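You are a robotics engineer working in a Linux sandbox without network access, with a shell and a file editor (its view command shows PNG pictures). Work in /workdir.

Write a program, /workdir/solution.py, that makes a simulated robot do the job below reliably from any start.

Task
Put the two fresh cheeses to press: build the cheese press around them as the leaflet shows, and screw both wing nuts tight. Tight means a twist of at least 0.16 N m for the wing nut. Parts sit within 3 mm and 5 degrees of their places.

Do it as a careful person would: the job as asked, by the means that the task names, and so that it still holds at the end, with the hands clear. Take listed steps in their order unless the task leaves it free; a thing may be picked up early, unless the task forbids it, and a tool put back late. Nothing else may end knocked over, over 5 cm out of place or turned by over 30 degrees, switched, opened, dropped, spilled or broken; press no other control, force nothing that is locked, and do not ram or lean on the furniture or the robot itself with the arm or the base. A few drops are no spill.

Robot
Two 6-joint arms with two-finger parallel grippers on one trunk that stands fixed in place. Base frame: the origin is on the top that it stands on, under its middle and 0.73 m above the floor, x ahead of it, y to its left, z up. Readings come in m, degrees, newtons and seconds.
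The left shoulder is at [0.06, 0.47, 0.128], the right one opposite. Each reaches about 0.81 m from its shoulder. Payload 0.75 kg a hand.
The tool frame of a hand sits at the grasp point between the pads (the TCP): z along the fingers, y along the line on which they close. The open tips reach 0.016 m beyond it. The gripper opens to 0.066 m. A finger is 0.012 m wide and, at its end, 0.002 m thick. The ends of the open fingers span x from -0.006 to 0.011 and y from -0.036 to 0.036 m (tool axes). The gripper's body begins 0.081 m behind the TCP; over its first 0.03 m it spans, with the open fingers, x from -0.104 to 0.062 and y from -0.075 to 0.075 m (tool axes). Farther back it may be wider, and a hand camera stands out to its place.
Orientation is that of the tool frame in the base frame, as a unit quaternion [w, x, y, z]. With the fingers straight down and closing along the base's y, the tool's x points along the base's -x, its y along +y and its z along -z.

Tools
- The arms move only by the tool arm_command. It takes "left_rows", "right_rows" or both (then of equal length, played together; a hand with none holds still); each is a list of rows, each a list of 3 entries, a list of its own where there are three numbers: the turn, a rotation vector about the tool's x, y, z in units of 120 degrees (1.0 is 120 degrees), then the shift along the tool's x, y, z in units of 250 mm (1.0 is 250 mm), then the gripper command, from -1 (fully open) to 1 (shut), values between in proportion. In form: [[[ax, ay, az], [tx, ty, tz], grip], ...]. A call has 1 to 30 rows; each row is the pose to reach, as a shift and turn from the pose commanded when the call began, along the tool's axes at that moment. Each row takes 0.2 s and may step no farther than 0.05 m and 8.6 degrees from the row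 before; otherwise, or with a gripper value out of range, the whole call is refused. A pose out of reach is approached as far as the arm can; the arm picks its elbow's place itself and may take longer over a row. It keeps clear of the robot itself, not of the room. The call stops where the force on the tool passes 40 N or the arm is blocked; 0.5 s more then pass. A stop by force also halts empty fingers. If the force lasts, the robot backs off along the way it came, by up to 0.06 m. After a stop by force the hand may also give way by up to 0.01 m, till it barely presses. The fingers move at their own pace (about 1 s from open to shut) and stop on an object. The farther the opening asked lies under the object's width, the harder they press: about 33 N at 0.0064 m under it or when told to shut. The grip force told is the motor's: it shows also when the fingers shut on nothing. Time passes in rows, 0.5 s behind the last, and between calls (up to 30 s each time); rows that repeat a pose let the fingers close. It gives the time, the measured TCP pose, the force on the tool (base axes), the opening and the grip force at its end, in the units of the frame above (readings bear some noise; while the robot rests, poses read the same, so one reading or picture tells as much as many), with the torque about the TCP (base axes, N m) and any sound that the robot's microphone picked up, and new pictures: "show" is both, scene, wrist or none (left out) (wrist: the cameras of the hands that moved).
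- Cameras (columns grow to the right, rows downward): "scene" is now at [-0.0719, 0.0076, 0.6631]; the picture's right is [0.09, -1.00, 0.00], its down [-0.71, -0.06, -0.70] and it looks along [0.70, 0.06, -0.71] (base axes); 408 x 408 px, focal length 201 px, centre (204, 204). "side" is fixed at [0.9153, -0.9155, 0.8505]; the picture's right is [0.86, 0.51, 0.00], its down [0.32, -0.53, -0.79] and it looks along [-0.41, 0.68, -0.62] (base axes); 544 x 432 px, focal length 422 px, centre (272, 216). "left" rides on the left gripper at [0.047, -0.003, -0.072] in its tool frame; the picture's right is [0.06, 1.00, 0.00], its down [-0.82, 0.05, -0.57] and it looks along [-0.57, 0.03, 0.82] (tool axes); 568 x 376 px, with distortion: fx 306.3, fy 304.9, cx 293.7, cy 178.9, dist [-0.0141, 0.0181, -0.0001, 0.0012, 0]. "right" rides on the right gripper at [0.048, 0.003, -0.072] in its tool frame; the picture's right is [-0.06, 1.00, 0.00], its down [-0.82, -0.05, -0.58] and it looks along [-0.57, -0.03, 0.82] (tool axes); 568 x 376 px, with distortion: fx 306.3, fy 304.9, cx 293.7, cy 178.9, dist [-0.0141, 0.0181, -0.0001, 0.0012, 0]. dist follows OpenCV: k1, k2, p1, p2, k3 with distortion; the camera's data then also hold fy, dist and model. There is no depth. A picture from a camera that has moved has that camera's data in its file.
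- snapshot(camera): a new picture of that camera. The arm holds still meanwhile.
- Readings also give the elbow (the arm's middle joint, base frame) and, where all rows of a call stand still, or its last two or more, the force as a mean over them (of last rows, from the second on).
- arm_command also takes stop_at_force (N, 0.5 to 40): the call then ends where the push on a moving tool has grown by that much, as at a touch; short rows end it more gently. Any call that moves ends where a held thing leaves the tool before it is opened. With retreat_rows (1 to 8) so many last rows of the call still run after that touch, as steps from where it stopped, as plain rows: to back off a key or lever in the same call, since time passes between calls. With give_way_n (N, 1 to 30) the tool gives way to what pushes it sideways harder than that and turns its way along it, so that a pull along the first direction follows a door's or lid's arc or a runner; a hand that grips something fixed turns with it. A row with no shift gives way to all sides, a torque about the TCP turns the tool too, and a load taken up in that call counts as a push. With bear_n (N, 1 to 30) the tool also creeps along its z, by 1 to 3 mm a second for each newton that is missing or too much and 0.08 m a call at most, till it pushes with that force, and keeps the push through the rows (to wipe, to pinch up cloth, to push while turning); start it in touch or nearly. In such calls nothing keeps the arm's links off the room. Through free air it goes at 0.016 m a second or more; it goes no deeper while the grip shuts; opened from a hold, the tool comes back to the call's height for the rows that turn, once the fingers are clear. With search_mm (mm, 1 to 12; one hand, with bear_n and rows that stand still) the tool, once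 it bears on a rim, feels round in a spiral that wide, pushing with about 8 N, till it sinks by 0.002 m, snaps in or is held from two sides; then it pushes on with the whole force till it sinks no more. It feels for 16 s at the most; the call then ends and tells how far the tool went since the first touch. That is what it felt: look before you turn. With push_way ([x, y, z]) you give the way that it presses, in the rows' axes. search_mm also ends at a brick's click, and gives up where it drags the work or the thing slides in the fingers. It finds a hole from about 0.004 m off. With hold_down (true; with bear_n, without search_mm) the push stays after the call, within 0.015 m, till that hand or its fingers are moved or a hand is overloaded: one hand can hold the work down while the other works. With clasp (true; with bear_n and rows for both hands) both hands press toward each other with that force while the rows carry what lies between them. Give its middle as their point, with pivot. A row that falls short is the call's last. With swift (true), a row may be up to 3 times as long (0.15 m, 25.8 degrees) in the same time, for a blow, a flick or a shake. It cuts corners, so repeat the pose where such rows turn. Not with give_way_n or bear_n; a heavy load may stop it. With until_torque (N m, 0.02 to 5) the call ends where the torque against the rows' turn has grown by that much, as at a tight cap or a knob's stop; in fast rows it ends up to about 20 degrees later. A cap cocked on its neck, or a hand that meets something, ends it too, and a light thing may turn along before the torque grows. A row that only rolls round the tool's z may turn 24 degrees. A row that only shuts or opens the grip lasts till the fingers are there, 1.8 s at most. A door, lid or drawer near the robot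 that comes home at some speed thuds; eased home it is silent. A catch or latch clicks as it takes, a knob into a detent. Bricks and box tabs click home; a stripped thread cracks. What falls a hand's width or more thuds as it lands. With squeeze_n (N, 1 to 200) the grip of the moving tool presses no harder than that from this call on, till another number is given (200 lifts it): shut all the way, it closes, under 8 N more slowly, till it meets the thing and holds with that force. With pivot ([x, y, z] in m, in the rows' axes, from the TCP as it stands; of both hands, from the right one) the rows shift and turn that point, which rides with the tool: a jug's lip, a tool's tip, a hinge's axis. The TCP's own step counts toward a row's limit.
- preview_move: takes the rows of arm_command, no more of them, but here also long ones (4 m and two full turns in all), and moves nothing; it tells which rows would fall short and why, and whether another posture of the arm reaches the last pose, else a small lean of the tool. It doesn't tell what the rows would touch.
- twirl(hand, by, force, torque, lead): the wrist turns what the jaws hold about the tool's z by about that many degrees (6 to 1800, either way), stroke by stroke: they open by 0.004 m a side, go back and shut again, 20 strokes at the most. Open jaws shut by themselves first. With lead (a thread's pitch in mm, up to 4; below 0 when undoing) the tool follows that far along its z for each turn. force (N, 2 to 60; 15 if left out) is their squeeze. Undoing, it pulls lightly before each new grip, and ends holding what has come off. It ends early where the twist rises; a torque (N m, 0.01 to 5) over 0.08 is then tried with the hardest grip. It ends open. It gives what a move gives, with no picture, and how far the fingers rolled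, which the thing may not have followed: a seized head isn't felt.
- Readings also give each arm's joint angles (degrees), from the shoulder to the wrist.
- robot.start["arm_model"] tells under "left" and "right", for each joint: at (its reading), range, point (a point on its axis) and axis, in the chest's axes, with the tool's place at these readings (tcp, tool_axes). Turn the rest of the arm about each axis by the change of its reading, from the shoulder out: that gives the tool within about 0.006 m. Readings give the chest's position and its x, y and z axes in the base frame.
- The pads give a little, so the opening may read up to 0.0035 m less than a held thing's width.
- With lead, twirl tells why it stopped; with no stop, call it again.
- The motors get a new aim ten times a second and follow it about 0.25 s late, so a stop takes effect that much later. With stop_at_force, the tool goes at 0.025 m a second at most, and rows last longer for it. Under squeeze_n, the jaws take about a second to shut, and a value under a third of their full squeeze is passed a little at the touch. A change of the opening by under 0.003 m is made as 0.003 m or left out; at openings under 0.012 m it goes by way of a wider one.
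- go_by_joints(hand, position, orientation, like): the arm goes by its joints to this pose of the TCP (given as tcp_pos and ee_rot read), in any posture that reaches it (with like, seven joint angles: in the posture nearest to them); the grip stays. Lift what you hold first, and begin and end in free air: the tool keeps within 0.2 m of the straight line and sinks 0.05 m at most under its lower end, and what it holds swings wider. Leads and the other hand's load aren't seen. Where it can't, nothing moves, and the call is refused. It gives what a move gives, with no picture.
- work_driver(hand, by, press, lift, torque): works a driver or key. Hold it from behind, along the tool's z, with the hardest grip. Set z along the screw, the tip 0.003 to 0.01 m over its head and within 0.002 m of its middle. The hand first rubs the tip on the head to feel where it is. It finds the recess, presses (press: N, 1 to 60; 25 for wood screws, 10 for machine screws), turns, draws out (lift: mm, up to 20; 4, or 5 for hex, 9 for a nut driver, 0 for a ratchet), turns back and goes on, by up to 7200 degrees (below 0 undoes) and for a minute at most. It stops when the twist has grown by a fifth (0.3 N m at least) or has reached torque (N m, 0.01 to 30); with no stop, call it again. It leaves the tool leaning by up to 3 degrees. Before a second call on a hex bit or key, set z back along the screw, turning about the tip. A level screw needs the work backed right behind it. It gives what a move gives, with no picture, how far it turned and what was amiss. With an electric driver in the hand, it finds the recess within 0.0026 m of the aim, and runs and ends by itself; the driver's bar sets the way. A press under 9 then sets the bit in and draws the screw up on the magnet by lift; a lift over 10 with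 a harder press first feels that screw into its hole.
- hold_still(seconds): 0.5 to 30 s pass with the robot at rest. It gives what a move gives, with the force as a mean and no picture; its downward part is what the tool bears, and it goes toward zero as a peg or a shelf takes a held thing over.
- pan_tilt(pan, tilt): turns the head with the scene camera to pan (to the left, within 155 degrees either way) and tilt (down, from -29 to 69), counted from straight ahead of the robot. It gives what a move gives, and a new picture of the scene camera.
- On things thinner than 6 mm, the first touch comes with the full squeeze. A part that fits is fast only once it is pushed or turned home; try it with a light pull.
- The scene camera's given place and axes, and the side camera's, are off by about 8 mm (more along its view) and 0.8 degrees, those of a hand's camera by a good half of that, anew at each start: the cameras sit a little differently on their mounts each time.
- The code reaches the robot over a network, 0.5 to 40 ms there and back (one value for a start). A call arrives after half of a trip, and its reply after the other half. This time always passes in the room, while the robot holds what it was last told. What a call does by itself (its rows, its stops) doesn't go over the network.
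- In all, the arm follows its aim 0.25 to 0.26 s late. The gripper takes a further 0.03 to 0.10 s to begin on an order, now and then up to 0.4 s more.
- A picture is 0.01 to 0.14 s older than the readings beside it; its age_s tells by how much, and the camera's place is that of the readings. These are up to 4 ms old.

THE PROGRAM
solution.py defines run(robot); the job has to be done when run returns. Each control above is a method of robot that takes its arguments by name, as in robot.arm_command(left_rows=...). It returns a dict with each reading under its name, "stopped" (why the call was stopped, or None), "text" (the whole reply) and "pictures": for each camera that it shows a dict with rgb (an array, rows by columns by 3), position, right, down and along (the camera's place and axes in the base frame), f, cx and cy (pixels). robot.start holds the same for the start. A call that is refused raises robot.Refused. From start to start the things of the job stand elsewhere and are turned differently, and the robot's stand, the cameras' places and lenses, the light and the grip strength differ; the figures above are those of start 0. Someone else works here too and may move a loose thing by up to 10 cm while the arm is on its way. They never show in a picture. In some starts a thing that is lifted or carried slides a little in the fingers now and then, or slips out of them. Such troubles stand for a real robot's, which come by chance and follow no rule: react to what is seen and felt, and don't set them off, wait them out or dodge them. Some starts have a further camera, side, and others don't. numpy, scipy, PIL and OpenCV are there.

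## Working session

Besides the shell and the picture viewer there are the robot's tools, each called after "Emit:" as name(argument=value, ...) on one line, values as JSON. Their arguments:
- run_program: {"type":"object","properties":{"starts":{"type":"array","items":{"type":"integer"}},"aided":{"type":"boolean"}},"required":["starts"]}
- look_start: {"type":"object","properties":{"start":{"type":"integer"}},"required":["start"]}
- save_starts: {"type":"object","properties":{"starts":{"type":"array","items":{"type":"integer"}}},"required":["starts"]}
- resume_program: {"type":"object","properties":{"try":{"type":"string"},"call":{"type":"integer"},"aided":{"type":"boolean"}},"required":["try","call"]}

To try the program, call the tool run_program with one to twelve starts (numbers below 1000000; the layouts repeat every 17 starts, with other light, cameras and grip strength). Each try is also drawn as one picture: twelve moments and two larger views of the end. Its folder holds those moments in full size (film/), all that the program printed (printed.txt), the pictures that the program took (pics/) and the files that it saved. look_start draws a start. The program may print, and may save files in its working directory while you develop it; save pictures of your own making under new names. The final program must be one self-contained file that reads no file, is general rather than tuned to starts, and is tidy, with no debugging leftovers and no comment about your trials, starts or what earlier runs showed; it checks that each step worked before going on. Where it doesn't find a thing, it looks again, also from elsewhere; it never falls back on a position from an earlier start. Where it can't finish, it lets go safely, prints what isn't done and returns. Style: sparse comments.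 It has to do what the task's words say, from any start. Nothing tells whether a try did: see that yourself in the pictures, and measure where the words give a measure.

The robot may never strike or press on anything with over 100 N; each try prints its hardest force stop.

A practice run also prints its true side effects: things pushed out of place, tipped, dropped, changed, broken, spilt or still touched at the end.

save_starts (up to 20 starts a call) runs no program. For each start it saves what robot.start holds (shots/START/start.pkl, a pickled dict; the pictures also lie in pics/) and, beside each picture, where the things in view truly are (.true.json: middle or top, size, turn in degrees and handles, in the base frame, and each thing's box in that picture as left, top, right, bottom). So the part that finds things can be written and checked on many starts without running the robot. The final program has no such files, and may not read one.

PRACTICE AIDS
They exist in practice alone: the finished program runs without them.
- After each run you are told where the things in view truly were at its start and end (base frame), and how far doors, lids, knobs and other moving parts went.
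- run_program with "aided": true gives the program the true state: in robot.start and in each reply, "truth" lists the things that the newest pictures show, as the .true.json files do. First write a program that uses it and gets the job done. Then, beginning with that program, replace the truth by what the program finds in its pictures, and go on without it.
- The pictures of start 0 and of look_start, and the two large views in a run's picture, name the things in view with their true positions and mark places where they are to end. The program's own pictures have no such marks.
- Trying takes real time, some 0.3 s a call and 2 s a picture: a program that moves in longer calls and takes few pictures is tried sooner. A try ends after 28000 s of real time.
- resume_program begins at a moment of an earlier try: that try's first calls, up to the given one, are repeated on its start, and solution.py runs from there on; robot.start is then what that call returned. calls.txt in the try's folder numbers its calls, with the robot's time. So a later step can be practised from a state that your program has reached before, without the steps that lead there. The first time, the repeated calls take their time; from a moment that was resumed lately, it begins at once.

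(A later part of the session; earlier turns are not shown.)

```bash
cd /workdir/dev; cat src/f_* src/g_* 
```

```text
# ---------------------------------------------------------------- what is believed

def doubt(shift, rise, tilt, yaw):
    return np.diag(np.square([shift, shift, rise, tilt, tilt, yaw], dtype=float))


class Thing:
    """A part, with its pose in the frame of its parent: a hand, another part or the room."""

    def __init__(self, kind, T):
        self.kind, self.local, self.parent, self.lost = kind, T, None, False
        self.lay = T  # how it lay before it was picked up
        self.faint = False  # it was missed once although it had not moved

    def pose(self):
        return self.parent.pose() @ self.local if self.parent else self.local

    def shape(self):
        return SQUEEZED_CHEESE if self.kind is CHEESE and isinstance(self.parent, Arm) else self.kind

    def points(self):
        return apply(self.pose(), self.kind.balls[:, :3])

    def chain(self):
        return [self] + (self.parent.chain() if self.parent else [])

    def nudge(self, step):
        self.local = nudged(self.local, step)


class Belief:
    """A Kalman filter over arms and things; each keeps its own mean, this keeps the covariance."""

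    def __init__(self):
        self.slots, self.cov = {}, np.zeros((0, 0))

    def reset(self, member, cov):
        if member not in self.slots:
            self.slots[member] = len(self.cov) + np.arange(len(cov))
            self.cov = block_diag(self.cov, cov)
        slot = self.slots[member]
        self.cov[slot] = self.cov[:, slot] = 0
        self.loosen(member, cov)

    def loosen(self, member, cov):
        self.cov[np.ix_(self.slots[member], self.slots[member])] += cov

    def slope(self, measure, members):
        value = measure()
        J = np.zeros((len(value), len(self.cov)))
        for member in set(members):
            slot = self.slots[member]
            for column, step in zip(slot, np.eye(len(slot)) * 0.01):
                member.nudge(step)
                J[:, column] = (measure() - value) / 0.01
                member.nudge(-step)
        return J

    def correct(self, J, miss, noise):
        """Takes a measurement in, unless it is far from all that is believed."""
        spread = self.cov @ J.T
        weight = np.linalg.inv(J @ spread + noise)
        surprise = miss @ weight @ miss
        if surprise > 50:
            return False
        weight /= max(surprise / 15, 1)
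        step = spread @ weight @ miss
        for member, slot in self.slots.items():
            member.nudge(step[slot])
        self.cov -= spread @ weight @ spread.T
        self.cov = (self.cov + self.cov.T) / 2
        return True

    def observe(self, view, thing, scenery, least, slack=0.12):
        """Fits a thing to a view and takes the fit in if its merit is at least `least`."""
        camera, T = view.camera(), thing.pose()
        J = self.slope(lambda: step_to(T, camera @ inv(view.camera()) @ thing.pose()),
                       [view.arm] + thing.chain())
        lever = np.eye(6)
        lever[:3, 3:] = np.radians(np.cross(T[:3, 3] - camera[:3, 3], np.eye(3))) / MM
        jitter = doubt(slack, slack, slack * 0.8, slack * 0.8)
        if view.arm not in thing.chain():
            jitter += lever @ doubt(0.12, 0.12, 0.05, 0.05) @ lever.T
        fit = Fit([view], thing.shape(), T, J @ self.cov @ J.T + jitter, scenery)
        fit.taken = fit.merit >= least and self.correct(
            J, step_to(T, fit.anchor) + fit.step, fit.cov + jitter)
        return fit


# ---------------------------------------------------------------- moving

FAST, SLOW, CREEP = 36, 12, 4  # mm in a row
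FAR = 0.03


def through(*postures):
    return np.vstack([postures[0]] + [np.linspace(a, b, int(norm((b - a) * [2, 2, 2, 1, 1, 0.5]) / 3) + 2)[1:]
                                      for a, b in zip(postures, postures[1:])])


def strides(path):
    """The lengths of a path's steps in mm; a turn of the tool by a degree counts as five."""
    tools = [links(q)[2] for q in path]
    steps = np.array([step_to(A, B) for A, B in zip(tools, tools[1:])])
    return np.maximum(np.linalg.norm(steps[:, :3], axis=1), 5 * np.linalg.norm(steps[:, 3:], axis=1))


def apart(these, those):
    return (np.linalg.norm(these[..., None, :3] - those[:, :3], axis=-1)
            - these[..., None, 3] - those[:, 3]).min(-1)


class Robot:
    """Moves the arms among the things that are believed to be there."""

    def __init__(self, controls):
        self.controls, self.things = controls, []
        self.arms = self.left, self.right = [Arm(side, controls.start) for side in SHOULDERS]

    def other(self, arm):
        return self.right if arm is self.left else self.left

    def held(self, arm):
        return [thing for thing in self.things if thing.parent is arm]

    def call(self, control, moving, **arguments):
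        try:
            reply = getattr(self.controls, control)(**arguments)
        except self.controls.Refused as refusal:
            reply = self.controls.hold_still(seconds=0.5)
            reply["stopped"] = f"a move was refused ({refusal})"
        for arm in self.arms:
            arm.read(reply)
            if reply["stopped"] and arm in moving:
                arm.aim = arm.q
        return reply

    def jump(self, arm, q):
        """Goes to a posture by the joints, after which the commanded pose is known for certain."""
        T = shifted(links(q)[2], arm.shoulder)
        arm.aim = q
        self.call("go_by_joints", [arm], hand=arm.side, position=T[:3, 3].tolist(),
                  orientation=np.roll(Rotation.from_matrix(T[:3, :3]).as_quat(), 1).tolist(),
                  like=np.insert(q * JOINT_SIGNS[arm.side], 2, 0).tolist())

    def send(self, aims, show="none", **options):
        count = max(len(these) for these in aims.values())
        size = int(np.ceil(count / np.ceil(count / 24)))
        for start in range(0, count, size):
            rows = {arm.side + "_rows": arm.rows(these[start:start + size])
                    for arm, these in aims.items()}
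            reply = self.call("arm_command", aims, show=show if start + size >= count else "none",
                              **rows, **options)
            if reply["stopped"]:
                raise Trouble(reply["stopped"])
        return reply

    def follow(self, paths, pace, free=True, show="none"):
        """Plays paths of equal length together; `free` tells that nothing will be touched."""
        paths = {arm: np.vstack([arm.q, path]) for arm, path in paths.items()}
        along = np.r_[0, np.cumsum(np.max([strides(path) for path in paths.values()], axis=0) + 1e-6)]
        count = int(along[-1] / pace) + 3
        speeds = np.minimum(np.minimum(np.arange(count), np.arange(count)[::-1]) + 1, 3)
        at = np.cumsum(speeds) / speeds.sum() * along[-1]
        reply = self.send({arm: arm.aims(np.array([np.interp(at, along, q) for q in path.T]).T, free)
                           for arm, path in paths.items()}, show)
        for arm, path in paths.items():
            if free:
                arm.learn_lag(path[0], path[-1])
        return reply

    def slide(self, arm, T, pace=SLOW, **options):
        """Takes the tool along a straight line."""
        return self.follow({arm: [arm.reach(P) for P in between(arm.pose(), T)]}, pace, **options)

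    def settle(self, arm, T, aside, up):
        """Comes to rest within some mm of T, trying again while friction leaves the tool too far off."""
        for attempt in range(8):
            miss = step_to(arm.pose(), T)
            if max(norm(miss[:2]) / aside, abs(miss[2]) / up, norm(miss[3:]) / aside) < 1 + attempt / 6:
                break
            self.slide(arm, T)

    def set_jaws(self, arms, opening, squeeze=200):
        for arm in arms:
            arm.opening = opening
        return self.send({arm: [arm.aim] * 3 for arm in arms}, squeeze_n=squeeze)

    def gaps(self, these, skip=()):
        """How far each ball is from the table and from the things, up to FAR."""
        points, gap = these[..., :3], these[..., 2].copy()
        for thing in self.things:
            if thing not in skip and not thing.lost:
                local = apply(inv(thing.pose()), points)
                near = (np.abs(local) - thing.kind.half).max(-1) < these[..., 3] + FAR
                if near.any():
                    gap[near] = np.minimum(gap[near], thing.kind.distance(local[near]))
        return np.minimum(gap - these[..., 3], FAR)

    def room(self, arm, path, opening, target=None):
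        """The arm's clearance at each posture. Its fingers may touch the target."""
        held, tools = self.held(arm), [arm.pose(q) for q in path]
        ends = [moved_balls(T, FINGER_BALLS) for T in jaw_poses(np.eye(4), opening)]
        ends = np.vstack(ends + [moved_balls(t.local, t.kind.balls) for t in held if t is not target])
        body = np.array([np.vstack([arm.limb(q), moved_balls(T, PALM_BALLS)]) for q, T in zip(path, tools)])
        tall = np.vstack([t.points() for t in self.things if t not in held and not t.lost])
        tall = np.array([apply(inv(T), tall[tall[:, 2] > 0.03]) for T in tools])
        near = np.linalg.norm(tall + Z * 0.1, axis=2) < 0.15
        palm = np.full(near.shape, FAR)
        palm[near] = PALM.distance(tall[near])
        return np.min([self.gaps(body, held).min(1) - 3 * MM, palm.min(1) - 2 * MM,
                       self.gaps(np.array([moved_balls(T, ends) for T in tools]), held + [target]).min(1)],
                      axis=0)

    def elbow_room(self, arm, path, coming=()):
        """How far, less a margin, the arm keeps from the other one as that is now and is going to be."""
        def body(a, q):
            return np.vstack([a.limb(q), moved_balls(a.pose(q), HAND_BALLS)])
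        other = self.other(arm)
        return apart(np.array([body(arm, q) for q in path]),
                     np.vstack([body(other, q) for q in (other.q, *coming)])).min(1) - 0.02

    def exits(self, arm, q):
        """Short ways that lead up and away from a posture, with their lengths."""
        tool, ways = arm.pose(q), [(0, [q])]
        for height in (0.04, 0.09, 0.15):
            ways.append((height + 0.01, [q, np.maximum(q - [0, 150 * height, 0, 0, 0, 0], JOINT_LOW)]))
            with suppress(Trouble):
                ways.append((height, [q] + [arm.reach(T) for T in between(tool, shifted(tool, Z * height))]))
        return ways

    def route(self, arm, goal):
        """A path to a posture that keeps clear of everything, the other arm included."""
        draws = np.random.default_rng(0)
        pairs = sorted(product(self.exits(arm, arm.q), self.exits(arm, goal)), key=lambda p: p[0][0] + p[1][0])
        ways = [out + back[::-1] for (_, out), (_, back) in pairs]
        for (_, out), (_, back) in pairs * 2:
            detour = (out[-1] + back[-1]) / 2 + draws.normal([0, -15, 0, 0, 0, 0], [12, 12, 15, 15, 15, 25])
            ways.append(out + [detour.clip(JOINT_LOW, JOINT_HIGH)] + back[::-1])
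        best = (0, None)
        for count, way in enumerate(ways):
            path = through(*way)
            room = np.minimum(self.room(arm, path, arm.width), self.elbow_room(arm, path))
            along = np.r_[0, np.cumsum(strides(path))] * MM
            eased = np.minimum(room[0] + along / 15, room[-1] + (along[-1] - along) / 15) - 3 * MM
            best = max(best, (room[room < eased].min(initial=FAR), path), key=first)
            if best[0] > max(0.02 - count * 0.3 * MM, 0.006):
                return best[1]
        raise NoWay("no way is free")

    def travel(self, arm, goal, **options):
        return self.follow({arm: self.route(arm, goal)}, FAST, **options)
```

```bash
cd /workdir/dev; cat src/h_look* src/h_seek* src/i_grip*
```

```text
# ---------------------------------------------------------------- looking

# Tool poses of the right arm for a survey: x, y, z, azimuth and lean.
SURVEY = [(0.55, -0.45, 0.28, -120, -30), (0.32, -0.35, 0.26, 0, -15), (0.31, -0.15, 0.25, 10, 0),
          (0.42, -0.17, 0.24, 70, 10), (0.55, -0.25, 0.28, 180, -30), (0.5, -0.55, 0.28, 90, 0),
          (0.35, -0.55, 0.28, 60, 0)]
PARKED = np.array([0, -15, 100, 0, 90, 0])
LEAST = 0.42  # the merit from which on a fit is trusted


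def strain(q):
    """Grows as a posture nears the joints' limits, and as the arm straightens and so gets shaky."""
    limits = np.maximum(1 - np.minimum(q - JOINT_LOW, JOINT_HIGH - q) / 12, 0)
    return (limits ** 2).sum(-1) + (np.maximum(80 - q[..., 2], 0) / 33) ** 2


class Observer(Robot):
    """Keeps the belief up to date from the hands' cameras."""

    def __init__(self, controls):
        super().__init__(controls)
        self.belief = Belief()
        for arm in self.arms:
            self.belief.reset(arm, np.diag(ARM_DOUBT ** 2))

    def add(self, kind, T, cov):
        self.things.append(Thing(kind, T))
        self.belief.reset(self.things[-1], cov)
        return self.things[-1]

    def put(self, thing, parent, T, cov):
        """From now on the thing is believed to be at T and to move with its parent."""
        thing.parent, thing.local = parent, inv(parent.pose()) @ T if parent else T
        self.belief.reset(thing, cov)

    def all_of(self, kind):
        return [thing for thing in self.things if thing.kind is kind]

    def nearest_arm(self, point):
        return min(self.arms, key=lambda arm: norm(arm.shoulder - point))

    def scenery(self, but=None):
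        return [(t.kind, t.pose()) for t in self.things if t is not but and t.kind is not UNSEEN and not t.lost]

    def travel(self, arm, goal, **options):
        self.belief.loosen(arm, np.diag(ARM_DRIFT ** 2))
        return super().travel(arm, goal, **options)

    def park(self, arm):
        if np.abs(arm.q - PARKED).max() > 2:
            try:
                self.travel(arm, PARKED)
            except NoWay:
                self.travel(self.other(arm), PARKED)
                self.travel(arm, PARKED)

    def view(self, arm, reply=None):
        reply = reply or self.send({arm: [arm.aim]}, show="wrist")
        return View(reply["pictures"][arm.side], arm, self.other(arm))

    def study(self, view, slack=0.12, skip=None):
        """Fits the things in a view, the large ones first."""
        fits = {}
        for thing in sorted(self.things, key=lambda t: -t.kind.radius):
            if thing is not skip and not thing.lost and thing.kind not in (LEAFLET, PEGS, UNSEEN):
                if view.sees(thing.points()).mean() > 0.12:
                    fits[thing] = self.belief.observe(view, thing, self.scenery(thing), LEAST, slack)
        return fits

    def track(self, views, thing, wide):
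        """Follows a thing that may have moved by as much as `wide`; gives the merit of its fit."""
        for view in views:
            self.study(view, skip=thing)
        scenery, T, near = self.scenery(thing), thing.pose(), doubt(0.7, 0.7, 0.7, 0.7)
        fits = [Fit(views, thing.shape(), T, cov, scenery)
                for cov in (near, block_diag(wide[:3, :3], near[3:, 3:]), wide)]
        best = max(fits, key=lambda fit: fit.score() - 0.05 * fits.index(fit))
        if best is not fits[0] and best.merit > LEAST:
            note("      shifted", thing.kind.name, np.array([f.score() for f in fits]) * 100, step_to(T, best.pose))
            self.put(thing, thing.parent, best.pose, doubt(1, 1, 1.5, 1.5))
        merit = 0
        for view in views:
            fit = self.belief.observe(view, thing, scenery, LEAST)
            if fit.merit > LEAST and not fit.taken:
                note("      rejected", thing.kind.name, fit.merit, step_to(thing.pose(), fit.pose))
                self.belief.loosen(thing, doubt(1.5, 1.5, 1.5, 1.5))
                fit = self.belief.observe(view, thing, scenery, LEAST)
            merit = max(merit, fit.merit)
        return merit

    def vantage(self, arm, points, but=None, unlike=(), coming=()):
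        """The posture from which the arm's camera best sees these points, and from a new side."""
        centre, scenery, options = points.mean(0), self.scenery(but), []
        sides = [view.camera()[:3, 3] - centre for view in unlike]
        for azimuth, pitch, distance in product(range(0, 360, 20), (15, 40, 65), (0.18, 0.24, 0.32)):
            q = arm.solve(arm.facing(centre, azimuth, pitch, distance))
            if q is not None:
                novelty = min([angle(arm.camera(q)[:3, 3] - centre, side) for side in sides], default=90)
                options.append((strain(q) / 2 + distance / 0.08 + (max(70 - novelty, 0) / 30) ** 2
                                + abs(pitch - 45) / 50 + norm(q - arm.q) / 300, q))
        found = []
        for cost, q in sorted(options, key=first):
            if len(found) > 2 and cost > sorted(option[0] for option in found)[2]:
                break
            if min(self.room(arm, [q], arm.width)[0], self.elbow_room(arm, [q], coming)[0]) > 0.015:
                seen = Sight(arm, q, self.other(arm)).sees(points, scenery).mean()
                if seen > 0.15:
                    found.append((cost + 7 * (1 - seen), q))
        for _, q in sorted(found, key=first)[:3]:
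            with suppress(Trouble):
                self.route(arm, q)
                return q
        return None

    def behold(self, arm, points, **options):
        """A view of these points, if the arm can get one."""
        q = self.vantage(arm, points, **options)
        return [] if q is None else [self.view(arm, self.travel(arm, q, show="wrist"))]

    def survey(self, arm):
        side, views = 1 if arm is self.right else -1, []
        for x, y, z, azimuth, lean in SURVEY:
            q = arm.reach(pointing((x, side * y, z), side * azimuth, lean))
            views.append(self.view(arm, self.travel(arm, q, show="wrist")))
        self.park(arm)
        return views


# ---------------------------------------------------------------- finding

CELL = 0.003
GRID = np.moveaxis(np.mgrid[0.2:0.82:CELL, -0.75:0.75:CELL, 0:1], 0, -1)[:, :, 0]
TABLE = (GRID[..., 0] > 0.27) & (GRID[..., 0] < 0.78) & (np.abs(GRID[..., 1]) < 0.64)
PARTS = [PAN, BAR, HOOP, HOOP, CHEESE, CHEESE, FOLLOWER, FOLLOWER, SPRING, SPRING, COLLAR, COLLAR, NUT, NUT]


def stencil(kind, yaw):
    """A filter that answers to the part's footprint on another colour."""
    body, reach = kind.solids[0], int(kind.radius / CELL) + 6
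    cells = np.moveaxis(np.mgrid[-reach:reach + 1, -reach:reach + 1, 0:1], 0, -1)[:, :, 0] * CELL
    depth = body.depth(cells @ turn(Z * yaw) + body.centre)
    inside, around = depth < 0, (depth > 0.003) & (depth < 0.015)
    return inside / inside.sum() - around / around.sum()


class Finder(Observer):
    """Finds parts by their colour and makes sure of them by their edges."""

    def rating(self, fit, but=None):
        """How well a fit agrees with the pictures, less what it floats or sinks into other things."""
        gap = self.gaps(moved_balls(fit.pose, fit.kind.balls), [but] + self.all_of(PEGS)).min()
        twin = any(norm((t.pose() - fit.pose)[:3, 3]) < 1.5 * t.kind.half.min()
                   for t in self.all_of(fit.kind) if t is not but)
        return fit.score() - max(abs(gap) / MM - 2, 0) * 0.03 - twin

    def ground(self, places, but):
        """The places lifted onto what is known to lie there."""
        heights = np.zeros(len(places))
        for kind, T in self.scenery(but):
            if kind in (TRAY, BASE, PAN, BAR):
                near = np.linalg.norm(places - T[:3, 3], axis=1) < kind.radius + 0.02
                eye = T[:3, 3] * [1, 1, 0] + Z * 20
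                rays = (places[near] - eye) @ T[:3, :3]
                top = 20 * (1 - kind.solids[0].entry(apply(inv(T), eye), rays))
                heights[near] = np.maximum(heights[near], top)
        return places + np.outer(heights, Z)

    def sightings(self, kind, views, region, but=None):
        """Places on the ground, with headings, where the views show a patch like the part."""
        places, scenery = self.ground(GRID[region], but), self.scenery(but)
        points = places + Z * (kind.solids[0].centre[2] - kind.corners[:, 2].min())
        shades = np.array([view.shades(kind.skin, points) for view in views])
        if kind in (TRAY, BASE):
            shades = 0.35 * shades + 0.65 * (1 - np.array([view.shades("table", points) for view in views]))
        some = shades.max(0) > 0.3
        alike, weights = [(k, T) for k, T in scenery if k.skin in PALE and kind.skin in PALE], []
        for view in views:
            rays = points[some] - view.camera()[:3, 3]
            seen = view.sees(points[some], scenery) & view.sees(points[some] + unit(rays) * 0.03, alike)
            weights.append(seen / (rays ** 2).sum(1))
        votes, cells = np.zeros(region.shape, np.float32), tuple(np.argwhere(region)[some].T)
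        votes[cells] = (weights * shades[:, some]).sum(0) / (np.sum(weights, 0) + 4)
        yaws = range(0, 180, 4) if kind.radius > 0.05 else [0]
        answers = np.array([cv2.filter2D(votes, -1, stencil(kind, yaw), borderType=cv2.BORDER_CONSTANT)[region]
                            for yaw in yaws])
        best, found = answers.max(0), []
        while len(found) < 5 and best.max() > 0.04:
            i = best.argmax()
            found.append((places[i], yaws[answers[:, i].argmax()]))
            best[np.linalg.norm((places - places[i])[:, :2], axis=1) < 1.5 * kind.half[:2].min() + 0.01] = 0
        return found

    def identify(self, kind, views, place, yaw, but):
        """The best fit of a part that lies level or leans at a place."""
        scenery, points = self.scenery(but), apply(kind.resting(place, 0, yaw), kind.balls[:, :3])
        views = sorted(views, key=lambda v: -v.sees(points, scenery).mean() / norm(v.camera()[:3, 3] - place))[:4]
        large, fits = kind.radius > 0.05, []
        for tilt in kind.tilts:
            for turned_by in [0] if large or not (tilt % 180 or kind.spin) else range(0, 360, 30):
                T = kind.resting(place, tilt, yaw + turned_by)
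                if not any(likeness(kind, T, S) for S, _ in fits):
                    fits.append((T, Fit(views, kind, T, doubt(5, 0.5, 0.5, 3 if large else 12), scenery)))
        level = sorted([(self.rating(fit, but), fit) for _, fit in fits], key=first, reverse=True)
        starts = [fit.pose for rating, fit in level[:3] if rating > max(0.3, level[0][0] - 0.2)]
        if 0.2 < level[0][0] < 0.75 and not large:
            starts += [kind.resting(place * [1, 1, 0.5], 25, way) for way in range(0, 360, 60)]
        leaning = [Fit(views, kind, T, doubt(4, 4, 4 if large else 12, 2 if large else 10), scenery) for T in starts]
        rating, best = max(level[:1] + [(self.rating(fit, but) - 0.03, fit) for fit in leaning], key=first)
        again = Fit(views, kind, best.pose, doubt(1.5, 1, 2, 2), scenery)
        return max((rating, best), (self.rating(again, but) - 0.03, again), key=first)

    def find(self, kind, views, region, but=None):
        """The pose of a part that is not yet known, or None."""
        found = [(0.5, None)]
        for place, yaw in self.sightings(kind, views, region, but):
            rating, fit = self.identify(kind, views, place, yaw, but)
            note("   candidate", kind.name, fit.pose[:3, 3] / MM, angle(fit.pose[:3, 2], Z), fit.merit, fit.contrast, rating)
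            found.append((rating, fit.pose))
            if rating > 0.7:
                break
        return max(found, key=first)[1]

    def lay(self, thing, T):
        """Believes a thing to lie at T, on whatever is under it."""
        def gap():
            return self.gaps(moved_balls(thing.pose(), thing.kind.balls), others).min() / MM
        others = [t for t in self.things if t.kind is not TRAY or t is thing]
        self.put(thing, None, T, doubt(2, 1.5, 2, 2))
        tilt = angle(T[:3, 2], Z)
        if min(tilt, 180 - tilt) < 3 and abs(gap()) < 3:
            thing.local = turned(T, turn_onto(T[:3, 2], Z * np.sign(T[2, 2])), T[:3, 3])
            self.put(thing, None, shifted(thing.local, -Z * gap() * MM), doubt(2, 0.4, 0.5, 2))
        elif abs(gap()) < 3:
            self.put(thing, None, shifted(T, -Z * gap() * MM / 2), doubt(2, 0.8, 2, 2))

    def calibrate(self, views):
        """Finds the trays and the base in rough views, and with them the errors of the arms."""
        def support(kind, T):
            fits = [Fit([view], kind, T, doubt(20, 10, 3, 5), []) for view in views]
            return sum(fit.merit + fit.contrast for fit in fits)
        for slacks in ((8, 5), (5, 3, 1.5)):
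            self.things = []
            for kind, count in ((TRAY, 2), (BASE, 1)):
                for place, yaw in self.sightings(kind, views, TABLE)[:count]:
                    poses = [kind.resting(place * [1, 1, 0], 0, yaw + quarter) for quarter in (0, 90)]
                    self.add(kind, max(poses, key=lambda T: support(kind, T)), doubt(15, 0.3, 0.1, 5))
            for slack, view in product(slacks, views):
                self.study(view, slack)

    def explore(self):
        """Looks the table over from above, clear of all that may stand on it, and maps it."""
        self.things = [Thing(UNSEEN, np.eye(4))]
        for arm in self.arms:
            self.park(arm)
        self.recognise(self.survey(self.left) + self.survey(self.right))

    def recognise(self, views):
        def add_best(kind, fits):
            self.add(kind, max(fits, key=Fit.score).pose, doubt(1, 1, 1, 1))
        self.calibrate(views)
        add_best(LEAFLET, [Fit(views, LEAFLET_FACE, flat(0.2, y), doubt(25, 0.5, 0.3, 6), [])
                           for y in np.arange(-0.15, 0.16, 0.06)])
        for kinds, slack in ((PARTS[:8], 0.6), (PARTS[8:], 0.12)):
            for kind in kinds:
                T = self.find(kind, views, TABLE)
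                if T is not None:
                    self.lay(self.add(kind, T, doubt(2, 2, 2, 2)), T)
            for view in views:
                self.study(view, slack)
        add_best(PEGS, [Fit(views, PEGS, T, doubt(0.5, 0.3, 0.1, 0.2), self.scenery())
                        for tray in self.all_of(TRAY) for T in spun(tray.pose(), 180)])

    def search(self, kind, around, thing=None):
        """Looks for a part in ever wider circles, from ever new sides."""
        views = []
        for radius in (0.14, 0.2, 0.35, 2):
            ring_of_places = around * [1, 1, 0] + ring(min(radius * 0.6, 0.2) / MM, 20, n=12)
            for arm in sorted(self.arms, key=lambda arm: norm(arm.shoulder - around)):
                for _ in range(2):
                    if radius < 1 and (radius > 0.15 or len(views) < 2):
                        self.park(self.other(arm))
                        views += self.behold(arm, ring_of_places, but=thing, unlike=views)
                if radius > 1:
                    views += self.survey(arm)
            for view in views:
                self.study(view, skip=thing)
            T = views and self.find(kind, views, np.linalg.norm((GRID - around)[..., :2], axis=2) < radius, thing)
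            if T is not None and len(T):
                thing = thing or self.add(kind, T, doubt(2, 2, 2, 2))
                self.lay(thing, T)
                return self.track(views[-3:], thing, doubt(2, 1, 2, 2))
        raise Stuck(f"a {kind.name} is nowhere to be seen")


# ---------------------------------------------------------------- choosing grips

class Grip:
    """How a part is held: the middle of the contact, its width, how far the tips reach past it and how
    much wider the jaws open (all mm), and the squeeze (N). The jaws close along the part's y as turned
    by `facing`. The tool may lean about that line, and twist off it."""

    def __init__(self, point, width, depth, play, squeeze, facing=(0, 0, 0), leans=range(-130, 131, 10),
                 twists=(0,), cost=0):
        self.point, self.width, self.axes = np.array(point) * MM, width * MM, turn(facing)
        self.contact = PAD - Z * depth * MM
        self.opening, self.squeeze = min((width + play) * MM, FULL_OPENING), squeeze
        self.holds = [(self, self.tool(lean, twist), cost + abs(twist) / 15) for lean in leans for twist in twists]

    def tool(self, lean, twist):
        deeper = Z * self.width / 2 * abs(np.sin(np.radians(twist)))
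        return pose(self.point, self.axes @ turn(Y * (180 - lean)) @ turn(X * twist)) @ pose(deeper - self.contact)

    def fits(self, width):
        return 0.5 * self.width < width < self.width + 6 * MM


UPPER_HALF, ALL_ROUND, TWISTS = range(-60, 61, 10), range(-180, 180, 15), (0, -12, 12, -24, 24)
GUESS = 0.6
WING_ACROSS = rotvec(turn(Y * 31) @ turn(Z * 90))
GRIPS = {
    PAN: [Grip((x, y, 3), 3, 4, 18, 200, leans=UPPER_HALF, cost=abs(x) / 25)
          for x in (0, -25, 25) for y in (-43.5, 43.5)],
    HOOP: [Grip((0, 0, 12), 60, 5, 6, 12), Grip((0, 28.6, 18), 2.8, 4, 18, 12, leans=UPPER_HALF, cost=3)],
    CHEESE: [Grip((0, 0, 6), 50.8, 3, 15, 4), Grip((0, 0, 6), 50.8, 3, 7, 4, cost=1)],
    FOLLOWER: [Grip((0, 0, 9), 18, 5, 14, 20), Grip((0, 0, -13.5), 52, 3, 14, 20, leans=ALL_ROUND, cost=3)],
    BAR: [Grip((x, 0, 1), 30, 4, play, 40, leans=UPPER_HALF, twists=TWISTS, cost=abs(x) / 25 + (play < 20) / 2)
          for x in (0, -20, 20, -45, 45) for play in (20, 10)],
    SPRING: [Grip((0, 0, 3), 19.4, 4, 16, 12), Grip((0, 0, 6), 19.4, 2.5, 7, 12, twists=TWISTS, cost=1)],
    COLLAR: [Grip((0, 0, 1.5), 24, 2, 16, 25), Grip((0, 0, 1.5), 24, 2, 7, 25, twists=TWISTS, cost=1)],
    NUT: [Grip((0, 0, 5), 40, 4, 14, 25, Z * 90, twists=TWISTS),
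          Grip((0, 0, 5), 40, 3, 7, 25, Z * 90, twists=TWISTS, cost=0.7),
          Grip((13, 0, 1.5), 11.5, 3, 10, 25, WING_ACROSS, twists=TWISTS + (-36, 36), cost=1.5),
          *[Grip((0, 0, -5.2), 10.5, -2.5, 9, 25, X * facing, range(-20, 21, 10), TWISTS, 1) for facing in (-90, 90)]],
}


def holds_on(kind):
    return [hold for grip in GRIPS[kind] for hold in grip.holds]


def backed(tool, distance):
    return tool @ pose(-Z * distance)


def awkwardness(arm, tools, rise, fine):
    """What it costs to hold the tool in these poses and to raise it from there; for fine work its
    camera should look down."""
    lean, pitch = [np.degrees(np.arccos(np.clip(-tools[..., 2, :3] @ axis, -1, 1)))
                   for axis in (Z, arm.mount[:3, 2])]
    cost = (np.maximum(strain(arm.postures(tools)), strain(arm.postures(pose(Z * rise) @ tools)))
            + (lean / 50) ** 2 + fine * (np.maximum(pitch - 45, 0) / 15) ** 2)
    return np.where((lean < 95) & np.isfinite(cost), cost, np.inf)


class Choices:
    """What it costs some arms to have some holds on a part in some places, each of them a list of poses.

    Checking the clearance takes long, so that share of a cost is guessed until it is needed.
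    """

    def __init__(self, robot, thing, arms, holds, places, rise=0.015, fine=False):
        self.robot, self.thing, self.places, self.rise = robot, thing, places, rise
        self.keys = [(arm, grip, G) for arm in arms for grip, G, _ in holds]
        relative = np.array([G for _, G, _ in holds])[:, None]
        hands = np.array([np.vstack([apply(T, JAW.corners) for T in jaw_poses(np.eye(4), grip.opening)]).T
                          for grip, _, _ in holds])
        self.costs = np.empty((len(places), len(self.keys), len(places[0])), np.float32)
        for costs, poses in zip(self.costs, places):
            tools = np.array(poses) @ relative
            above = (tools[..., 2, :3] @ hands).min(-1) + tools[..., 2, 3] - apply(poses[0], thing.kind.corners)[:, 2].min()
            extra = np.where(above > 0, [[cost + GUESS] for _, _, cost in holds], np.inf)
            costs[:] = np.vstack([awkwardness(arm, tools, rise, fine) + extra for arm in arms])
        self.least, self.checked = self.costs.min(2), np.zeros(self.costs.shape, bool)

    def pose(self, place, key):
        return self.places[place][self.costs[place, key].argmin()]

    def check(self, place, key):
        """Completes the least cost for a place and a key; tells whether that was still to do."""
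        place %= len(self.places)
        entry = place, key, self.costs[place, key].argmin()
        if self.checked[entry]:
            return False
        arm, grip, G = self.keys[key]
        tool, room, lies = self.pose(place, key) @ G, np.zeros(1), self.thing.local
        if self.thing.parent is None:
            self.thing.local = self.pose(place, key)
        with suppress(Trouble):
            way = [arm.reach(T) for T in (tool, shifted(tool, Z * self.rise), backed(tool, 0.02),
                                          backed(tool, 0.045), backed(tool, 0.07))]
            room = self.robot.room(arm, way, grip.opening, self.thing).clip(max=0.02) / MM
        self.thing.local = lies
        self.costs[entry] += (2 / (room + 1) - 2 / 21).sum() - GUESS if room.min() > 0.3 else np.inf
        if len(self.places) > 1 and room.min() < 5:
            self.costs[place] += 0.1
        self.checked[entry], self.least[place] = True, self.costs[place].min(1)
        return True


def cheapest(*legs, limit=np.inf):
    """The cost, place and first key of the best plan. The choices of a leg must share their key."""
    for _ in range(4000):
        sums = [sum(choices.least for choices in leg) for leg in legs]
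        total = sum(costs.min(1) for costs in sums)
        place = total.argmin()
        keys = [costs[place % len(costs)].argmin() for costs in sums]
        if total[place] >= limit:
            break
        if not any(choices.check(place, key) for leg, key in zip(legs, keys) for choices in leg):
            return float(total[place]), place, keys[0]
    return np.inf, None, None
```

```bash
cd /workdir/dev; cat src/i_handle* src/j_* 
```

```text
# ---------------------------------------------------------------- handling

BUMPED = doubt(0.7, 0.05, 0.05, 0.4)


def sliding(tool, twist=0):
    """How a held part may shift between the pads."""
    R = block_diag(tool[:3, :3], tool[:3, :3])
    return R @ np.diag(np.square([3, 0.4, 4, 1.5 + twist, 8 + twist / 2, 2 + twist / 2])) @ R.T


class Handler(Finder):
    """Picks parts up and puts them down."""

    @property
    def base(self):
        return self.all_of(BASE)[0]

    def choices(self, thing, places, *options):
        """The choices for taking hold of a part anew."""
        return Choices(self, thing, self.arms, holds_on(thing.kind), places, *options)

    def as_held(self, thing, places, *options):
        """The choices for a part that stays in the hand as it is."""
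        arm = thing.parent
        return Choices(self, thing, [arm], [(arm.grip, inv(thing.local), 0)], places, *options)

    def rests(self, thing):
        """The places where a part could lie in the open, on the table or on a tray."""
        kind, found = thing.kind, []
        spots = list(product(np.arange(0.24, 0.63, 0.048), np.arange(-0.48, 0.49, 0.048), [0]))
        spots = self.ground(np.array(spots), thing)
        stances = [np.eye(4), pose(R=turn(turn_onto(thing.lay[2, :3], Z)))]
        for stance in stances[:1 + (10 < angle(thing.lay[:3, 2], Z) < 180 - 10 * kind.flips)]:
            corners = apply(stance, kind.corners)
            half = np.abs(corners).max(0)[:2] + 0.012
            patch = np.array(list(product(*[np.linspace(-h, h, int(h / 0.005) + 2) for h in half], [0.006])))
            for yaw in range(0, kind.spin or 1, 30) if stance is stances[0] else range(0, 360, 45):
                points = spots[:, None] + patch @ turn(Z * yaw).T
                level = np.abs(self.gaps(np.pad(points, ((0, 0), (0, 0), (0, 1))), [thing]) - 0.006) < 1.5 * MM
                free = (level & (np.abs(points) < [0.66, 0.53, 0.02]).all(2)).all(1)
                found += [likenesses(kind, flat(*spot - Z * corners[:, 2].min(), yaw) @ stance) for spot in spots[free]]
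        found = found[::len(found) // 700 + 1]
        for bar in self.all_of(BAR):
            if bar.parent and kind.radius < 0.025:
                T = flat(*bar.pose()[:2, 3], bar.pose()[2, 3] + BAR.half[2] + kind.half[2], heading(bar.pose()[:3, 0]))
                found += [likenesses(kind, T @ flat(x, 0, 0, yaw))
                          for x in (-0.04, 0, 0.04) for yaw in range(0, kind.spin or 1, 30)]
        if not found:
            raise Trouble(f"there is no room to put the {kind.name} down")
        return found

    def inspect(self, thing):
        """Takes a close look at a part before a grip is chosen."""
        arm = self.nearest_arm(thing.pose()[:3, 3])
        self.park(self.other(arm))
        views, before = self.behold(arm, thing.points(), but=thing), thing.pose()
        merit = self.track(views, thing, doubt(5, 1, 12 if thing.kind is NUT else 2, 8))
        note("   inspect %.2f" % merit, len(views), step_to(before, thing.pose()))
        if views and merit < LEAST and not thing.faint:
            raise Lost(thing)

    def plan(self, thing, seat):
        """The arm, grip and tool pose to pick a part up with, and whether it can go straight to its seat."""
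        thing.lay = thing.pose()
        here = self.choices(thing, [likenesses(thing.kind, thing.lay)])
        there = self.choices(thing, [seat.goals()], seat.rise, True)
        cost, _, key = cheapest((here, there))
        straight = True
        note("   direct", cost, key is not None and here.keys[key][0].side)
        if cost > 7:
            rests = self.choices(thing, self.rests(thing))
            for legs in ([(here, rests), (rests, there)], [(here, rests)])[:1 + (key is None)]:
                staged = cheapest(*legs, limit=cost - 2)
                if staged[2] is not None:
                    key, straight = staged[2], False
                    note("   staged", staged[0], here.keys[key][0].side, len(legs), rests.pose(*staged[1:])[:3, 3] / MM)
                    break
        if key is None:
            raise Trouble(f"no hand can get at the {thing.kind.name}")
        thing.local = here.pose(0, key)
        return *here.keys[key], straight

    def approach(self, arm, thing, grip, G):
        """Brings the open jaws around a part; G is the tool's pose in the part's frame."""
        arm.grip, planned = grip, thing.pose()
        self.set_jaws([arm], grip.opening)
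        reply = self.travel(arm, arm.reach(backed(planned @ G, 0.07)), show="wrist")
        for back in (0.03, 0):
            merit = self.track([self.view(arm, reply)], thing, doubt(5, 1, 2, 6))
            note("   approach %.2f" % merit, step_to(planned, thing.pose()))
            if merit < LEAST and not thing.faint:
                raise Lost(thing)
            if norm((thing.pose() - planned)[:3, 3]) > 6 * MM:
                raise Trouble(f"the {thing.kind.name} has moved")
            reply = self.slide(arm, backed(thing.pose() @ G, back), show="wrist" if back else "none")
        if (inv(arm.pose()) @ thing.pose() @ G)[2, 3] > 8 * MM:
            raise Lost(thing)
        self.settle(arm, thing.pose() @ G, 1.2, 1)

    def pick(self, arm, thing, grip, G):
        self.approach(arm, thing, grip, G)
        thing.faint = False
        self.set_jaws([arm], 0, grip.squeeze)
        note("   width %.1f" % (arm.width / MM))
        if not grip.fits(arm.width):
            raise Lost(thing)
        local = inv(arm.pose()) @ thing.pose()
        contact, squared = apply(local, grip.point), turn_onto(local[:3, :3] @ grip.axes[:, 1], Y)
        local = shifted(turned(local, squared * (1 if norm(squared) < 6 else 0.6), contact), -Y * contact[1])
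        self.put(thing, arm, arm.pose() @ local, np.diag(np.square([1.5, 0.5, 1.5, 3, 3, 3])))
        self.slide(arm, shifted(arm.pose(), Z * 0.015), CREEP, free=False)
        self.check_hold(arm, thing, self.slide(arm, shifted(arm.pose(), Z * 0.03), show="wrist"), norm(squared) / 2)
        note("   picked", step_to(local, thing.local))

    def check_hold(self, arm, thing, reply, twist=0):
        if not arm.grip.fits(arm.width):
            raise Lost(thing)
        view = self.view(arm, reply)
        self.belief.loosen(thing, doubt(0.5, 0.5, 1, 1))
        merit = self.track([view], thing, sliding(arm.pose(), twist))
        note("   hold %.2f" % merit)
        return view

    def check_base(self, views):
        """Makes sure that the base still stands where it is believed to."""
        fits = [self.belief.observe(view, self.base, self.scenery(self.base), LEAST) for view in views]
        merits = [fit.merit * fit.taken for fit in fits if fit.share > 0.15]
        note("      base", np.array([[fit.merit, fit.share] for fit in fits]).ravel() * 100)
        if max(merits, default=1) < 0.55 and self.track(views, self.base, doubt(6, 0.2, 0.1, 3)) < LEAST:
            raise Lost(self.base)

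    def release(self, arm, thing):
        """Lets go and backs off; gives the views on the way."""
        self.set_jaws([arm], arm.grip.opening)
        self.put(thing, None, thing.pose(), doubt(2, 2, 2, 2))
        return [self.view(arm, self.slide(arm, backed(arm.pose(), back), show="wrist")) for back in (0.03, 0.04)]

    def insert(self, arm, thing, seat):
        """Lowers a held part into its seat while the other arm watches, hopping until it enters."""
        goals, watcher = self.as_held(thing, [seat.goals()], seat.rise, True), self.other(arm)
        if cheapest([goals])[2] is None:
            raise Trouble(f"the {thing.kind.name} cannot be put in as it is held")
        variant = inv(seat.pose()) @ shifted(goals.pose(0, 0), -Z * seat.drop)

        def tool(height):
            return shifted(seat.pose() @ variant, Z * height) @ inv(thing.local)

        def look(views):
            views = views + [self.view(a) for a in eyes if a not in [view.arm for view in views]]
            self.check_base(views)
            merit = self.track(views, thing, sliding(arm.pose()))
            note("      look %.2f" % merit, len(eyes), step_to(seat.pose() @ variant, thing.pose()) - np.r_[0, 0, seat.entry / MM, 0, 0, 0])

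        own = self.check_hold(arm, thing, self.travel(arm, arm.reach(tool(seat.entry + 0.02)), show="wrist"))
        self.check_base([own])
        self.slide(arm, tool(seat.entry + 7 * MM))
        coming = [arm.reach(T) for T in (tool(seat.drop), backed(tool(seat.drop), 0.07))]
        views = self.behold(watcher, thing.points(), but=thing, unlike=[own], coming=coming)
        eyes = [arm] + [view.arm for view in views]
        look(views)
        inside = max(seat.entry - 3 * MM, min(seat.entry / 2, 1.6 * MM))
        for attempt in range(12):
            self.settle(arm, tool(seat.entry + 3.5 * MM), seat.play / 2, 2)
            note("   hover", step_to(seat.pose() @ variant, thing.pose()) - np.r_[0, 0, seat.entry / MM, 0, 0, 0], arm.q.round())
            for push in (0, 2 * MM):
                self.slide(arm, tool(inside - 2 * MM - push), 2, free=False)
                if seat.misfit(thing.pose())[1] < inside - 0.5 * MM:
                    break
            note("   probe", push, step_to(seat.pose() @ variant, thing.pose()) - np.r_[0, 0, seat.entry / MM, 0, 0, 0])
            self.belief.loosen(thing, doubt(1, 1, 2, 1))
            self.belief.loosen(self.base, BUMPED)
            look([])
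            aside, height = seat.misfit(thing.pose())
            note("   aside %.1f above %.1f" % (aside / MM, (height - inside) / MM))
            if height < inside and aside < (seat.play + 1.2) * MM:
                break
            self.slide(arm, tool(seat.entry + 6 * MM))
        else:
            raise Trouble(f"the {thing.kind.name} does not go in")
        if inside - seat.drop > 3 * MM:
            self.slide(arm, tool(seat.drop), CREEP, free=False)
            note("   down ", step_to(seat.pose() @ variant, thing.pose()))
        views = self.release(arm, thing)
        self.confirm(thing, seat, variant, views + [self.view(a) for a in eyes[1:]])

    def confirm(self, thing, seat, variant, views):
        """Takes a part as seated unless the views show it better somewhere else."""
        self.put(thing, None, seat.pose() @ variant, doubt(2, 2, 2, 2))
        self.belief.loosen(self.base, BUMPED)
        self.check_base(views)
        for view in views:
            self.study(view, skip=thing)
        T, scenery = seat.pose() @ variant, self.scenery(thing)
        snug = doubt(seat.play * 0.7, 0.15, 0.15, 5 if thing.kind is NUT else 0.4)
        home = Fit(views, thing.kind, T, snug, scenery)
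        astray = Fit(views, thing.kind, shifted(T, Z * seat.entry / 2), doubt(2, seat.entry / MM / 2 + 1, 4, 2), scenery)
        best = astray if astray.merit > home.merit + 0.05 else home
        aside, height = seat.misfit(best.pose)
        note("   confirm %.2f %.2f aside %.1f height %.1f" % (home.merit, astray.merit, aside / MM, height / MM), step_to(T, home.pose), step_to(T, astray.pose))
        if best.merit < LEAST * 0.8:
            raise Lost(thing)
        shade = 7 * (thing.kind is CHEESE)  # its rim is hard to see in the hoop
        if aside > (seat.play + 1.2 + shade) * MM or height > (1.8 + shade) * MM:
            self.put(thing, None, best.pose, doubt(1, 1, 1, 1))
            raise Trouble(f"the {thing.kind.name} is not in its seat")
        self.put(thing, seat.parent.thing, T, snug)
        for view in views:
            self.belief.observe(view, thing, scenery, LEAST)
        seat.thing = thing

    def staging(self, thing, seat):
        """Where to put a held part down so that it can best be taken on to its seat."""
        places = self.rests(thing)
        now, later = self.as_held(thing, places), self.choices(thing, places)
        now.least += np.array([[angle(poses[0][:3, 2], Z) % 180 / 90] for poses in places])
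        for legs in ([(now,), (later, self.choices(thing, [seat.goals()], seat.rise, True))], [(now,)]):
            place = cheapest(*legs)[1]
            if place is not None:
                return now.pose(place, 0)
        raise Trouble(f"the {thing.kind.name} cannot be put down as it is held")

    def set_down(self, arm, thing, seat):
        T = self.staging(thing, seat)
        self.check_hold(arm, thing, self.travel(arm, arm.reach(shifted(T, Z * 0.03) @ inv(thing.local)), show="wrist"))
        self.slide(arm, shifted(T, Z * 4 * MM) @ inv(thing.local))
        self.slide(arm, T @ inv(thing.local), 2, free=False)
        views = self.release(arm, thing)
        self.lay(thing, pose(thing.pose()[:3, 3] * [1, 1, 0] + T[:3, 3] * Z, T[:3, :3]))
        merit = self.track(views, thing, doubt(4, 1, 5, 8))
        note("   set down %.2f" % merit, T[:3, 3] / MM, step_to(T, thing.pose()))
        if merit < LEAST:
            raise Lost(thing)

    def install(self, thing, seat):
        """Takes a part to its seat or, if one grip cannot do that, a stage nearer to it."""
        self.inspect(thing)
        arm, grip, G, straight = self.plan(thing, seat)
        self.park(self.other(arm))
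        self.pick(arm, thing, grip, G)
        if straight:
            self.insert(arm, thing, seat)
        else:
            self.set_down(arm, thing, seat)

    def withdraw(self, arm):
        """Takes a hand up into free air."""
        T = arm.pose()
        if T[2, 3] < 0.22:
            if not self.held(arm):
                self.set_jaws([arm], max(arm.width, arm.grip.opening if arm.grip else 0))
                self.slide(arm, backed(T, 0.03), free=False)
            self.slide(arm, shifted(arm.pose(), Z * min(0.22 - T[2, 3], 0.1)), free=False)
        self.jump(arm, np.maximum(arm.q - [0, 2, 0, 0, 0, 0], JOINT_LOW))




# ---------------------------------------------------------------- the press

class Seat:
    """Where a part belongs in the part of its parent seat (x to the left, z up), how high above that it
    enters its guide, how high above it is let go, and its play (all mm)."""

    def __init__(self, kind, parent=None, x=0, z=0, entry=0, drop=0, play=0):
        self.kind, self.parent, self.local = kind, parent, flat(x * MM, 0, z * MM)
        self.thing, self.loose = None, kind is NUT
        self.entry, self.drop, self.rise, self.play = entry * MM, drop * MM, (entry - drop + 5) * MM, play

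    def frame(self):
        T = self.thing.pose()
        return flat(*T[:3, 3], 90 + wrap(heading(T[:3, 0]) - 90, 180) * bool(self.kind.spin))

    def pose(self):
        return self.parent.frame() @ self.local

    def misfit(self, T):
        """How far a part at T is beside this seat, and how far the highest bit of its foot is above it."""
        goal = self.pose()
        aside = norm((T - goal)[:2, 3])
        if self.kind.radius > 0.05:
            aside += abs(np.radians(wrap(heading(T[:3, 0]) - heading(goal[:3, 0]), 180))) * self.kind.half[0] / 2
        foot = self.kind.half[:2] if self.kind is not NUT else np.full(2, 4 * MM)
        return aside, (T - goal)[2, 3] + norm(T[2, :2] * foot)

    def goals(self):
        T = shifted(self.pose(), Z * self.drop)
        return spun(T, 15) if self.kind is NUT else likenesses(self.kind, T)


def leaflet():
    """The seats in the order in which they are to be filled."""
    base = Seat(BASE)
    pan = Seat(PAN, base, 0, 27, 4, 0, 1)
    hoops = [Seat(HOOP, pan, x, 19, 4, 0, 1.6) for x in (-DISC_X, DISC_X)]
    return [base, pan, *hoops,
            *[Seat(CHEESE, hoop, 0, -5, 44, 31, 1.4) for hoop in hoops],
            *[Seat(FOLLOWER, hoop, 0, 28, 14, 0, 1.2) for hoop in hoops],
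            Seat(BAR, base, 0, 101, 68.5, 0, 0.7),
            *[Seat(kind, base, x, z, entry, 0, play) for kind, z, entry, play in (
                (SPRING, 125, 50.5, 1.6), (COLLAR, 145, 20.5, 0.8), (NUT, 169, 2.5, 0.8)) for x in (ROD_X, -ROD_X)]]


ROD_GRIPS = [Grip((x, 0, 132), 7.8, 14, 32, 25) for x in (-ROD_X, ROD_X)]


def stretch(T):
    """How far the arms must reach for the rods of a base at T."""
    rods = apply(T, np.outer([-ROD_X, ROD_X], X) * MM)
    return max(min(norm((rod - shoulder)[:2]) for rod in rods) for shoulder in SHOULDERS.values())


class Builder(Handler):
    def __init__(self, controls):
        super().__init__(controls)
        self.seats = leaflet()

    def base_places(self, base):
        """Places for the base from which each arm can work on one rod from above, the best first."""
        around = np.vstack([t.points() for t in self.things if t is not base])
        around, options = around[around[:, 2] < 0.04], []
        for x, y, yaw in product(np.arange(0.33, 0.48, 0.01), np.arange(-0.1, 0.11, 0.01), range(60, 121, 5)):
            T = flat(x, y, 0, yaw)
            far = stretch(T)
            gap = (np.abs(apply(inv(T), around)[:, :2]) - BASE.half[:2]).max(1).min()
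            if far < 0.546 and gap > 0.008:
                cost = (0.02 / gap) ** 2 + (y / 0.06) ** 2 + ((yaw - 90) / 25) ** 2 + 0.02 / (0.555 - far)
                options.append((cost, min(likenesses(BASE, T), key=lambda S: angle(S[:3, 0], base.pose()[:3, 0]))))
        options = [(cost + self.hindrance(base, T) / 4, T) for cost, T in sorted(options, key=first)[:16]]
        return [T for _, T in sorted(options, key=first)]

    def hindrance(self, base, T):
        """What it would cost to put the pan and the bar in with the base at T."""
        lies, base.local, cost = base.local, T, 0
        for seat, thing in product(self.seats, self.all_of(PAN) + self.all_of(BAR)):
            if seat.kind is thing.kind:
                there = Choices(self, thing, [self.nearest_arm(thing.pose()[:3, 3])], holds_on(thing.kind),
                                [likenesses(thing.kind, T @ seat.local)], seat.rise, True)
                cost += min(cheapest([there], limit=10)[0], 10)
        base.local = lies
        return cost

    def carriage(self, base, goal):
        """Poses that take the base up and over to a place, clear of all else."""
        T, load = base.pose(), [t for t in self.things if base in t.chain()]
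        for lift, aside in product((0.03, 0.05, 0.075), (None, 0, 0.03)):
            stops = [T] + ([] if aside is None else [pose(T[:3, 3] + X * aside, goal[:3, :3])]) + [goal]
            stops = [shifted(S, Z * lift) for S in stops]
            way = [S for A, B in zip(stops, stops[1:]) for S in between(A, B)]
            if self.gaps(np.array([moved_balls(S, BASE.balls) for S in way]), load).min() > 0.008:
                return between(T, stops[0]) + way
        raise Trouble("the base cannot be carried to its place")

    def rod_hold(self, arm, base, way):
        """The best grip on the rod that ends nearer to this arm. The rod turns between the pads."""
        grip = min(ROD_GRIPS, key=lambda g: norm(apply(way[-1], g.point) - arm.shoulder))
        tools = np.array([[pointing(apply(T, grip.point), azimuth, lean) @ pose(-grip.contact)
                           for azimuth, lean in product(range(0, 360, 15), range(0, 80, 10))] for T in way])
        costs = awkwardness(arm, tools, 0, False).max(0)
        ends = [Choices(self, base, [arm], [(grip, inv(way[i]) @ tool, cost) for tool, cost in zip(tools[i], costs)],
                        [[way[i]]], 0) for i in (0, -1)]
        cost, _, key = cheapest(ends)
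        if key is None:
            raise Trouble("a rod of the base is out of reach")
        note("   rod", arm.side, cost)
        return ends[0].keys[key][1:]

    def plan_carry(self, base):
        for goal in self.base_places(base):
            with suppress(Trouble):
                way = [base.pose()] + self.carriage(base, goal) + [goal]
                return goal, way, {arm: self.rod_hold(arm, base, way) for arm in self.arms}
        raise Trouble("there is no place for the base within reach")

    def carry(self, base):
        """Lifts the base by its rods, with both hands, to where they can work on it."""
        goal, way, plans = self.plan_carry(base)
        note("   goal", goal[:3, 3] / MM, heading(goal[:3, 0]))
        for arm, (grip, G) in plans.items():
            self.approach(arm, base, grip, G)
        self.set_jaws(self.arms, 0, ROD_GRIPS[0].squeeze)
        note("   widths", [arm.width for arm in self.arms])
        if not all(arm.grip.fits(arm.width) for arm in self.arms):
            raise Lost(base)
        for poses, pace in ((way[1:-1] + [shifted(goal, Z * 0.012)], SLOW), ([shifted(goal, -Z * 0.002)], CREEP)):
            self.follow({arm: [arm.reach(pose(apply(T, grip.point), (base.pose() @ G)[:3, :3]) @ pose(-grip.contact))
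                               for T in poses] for arm, (grip, G) in plans.items()}, pace, free=False)
        self.set_jaws(self.arms, ROD_GRIPS[0].opening)
        self.put(base, None, goal, doubt(4, 0.2, 0.1, 2))
        self.check_base([self.view(arm, self.slide(arm, backed(arm.pose(), 0.07), show="wrist")) for arm in self.arms])
        note("   base", step_to(goal, base.pose()))
        if stretch(base.pose()) > 0.551 or norm((base.pose() - goal)[:3, 3]) > 0.012:
            raise Trouble("the base has not reached its place")
```

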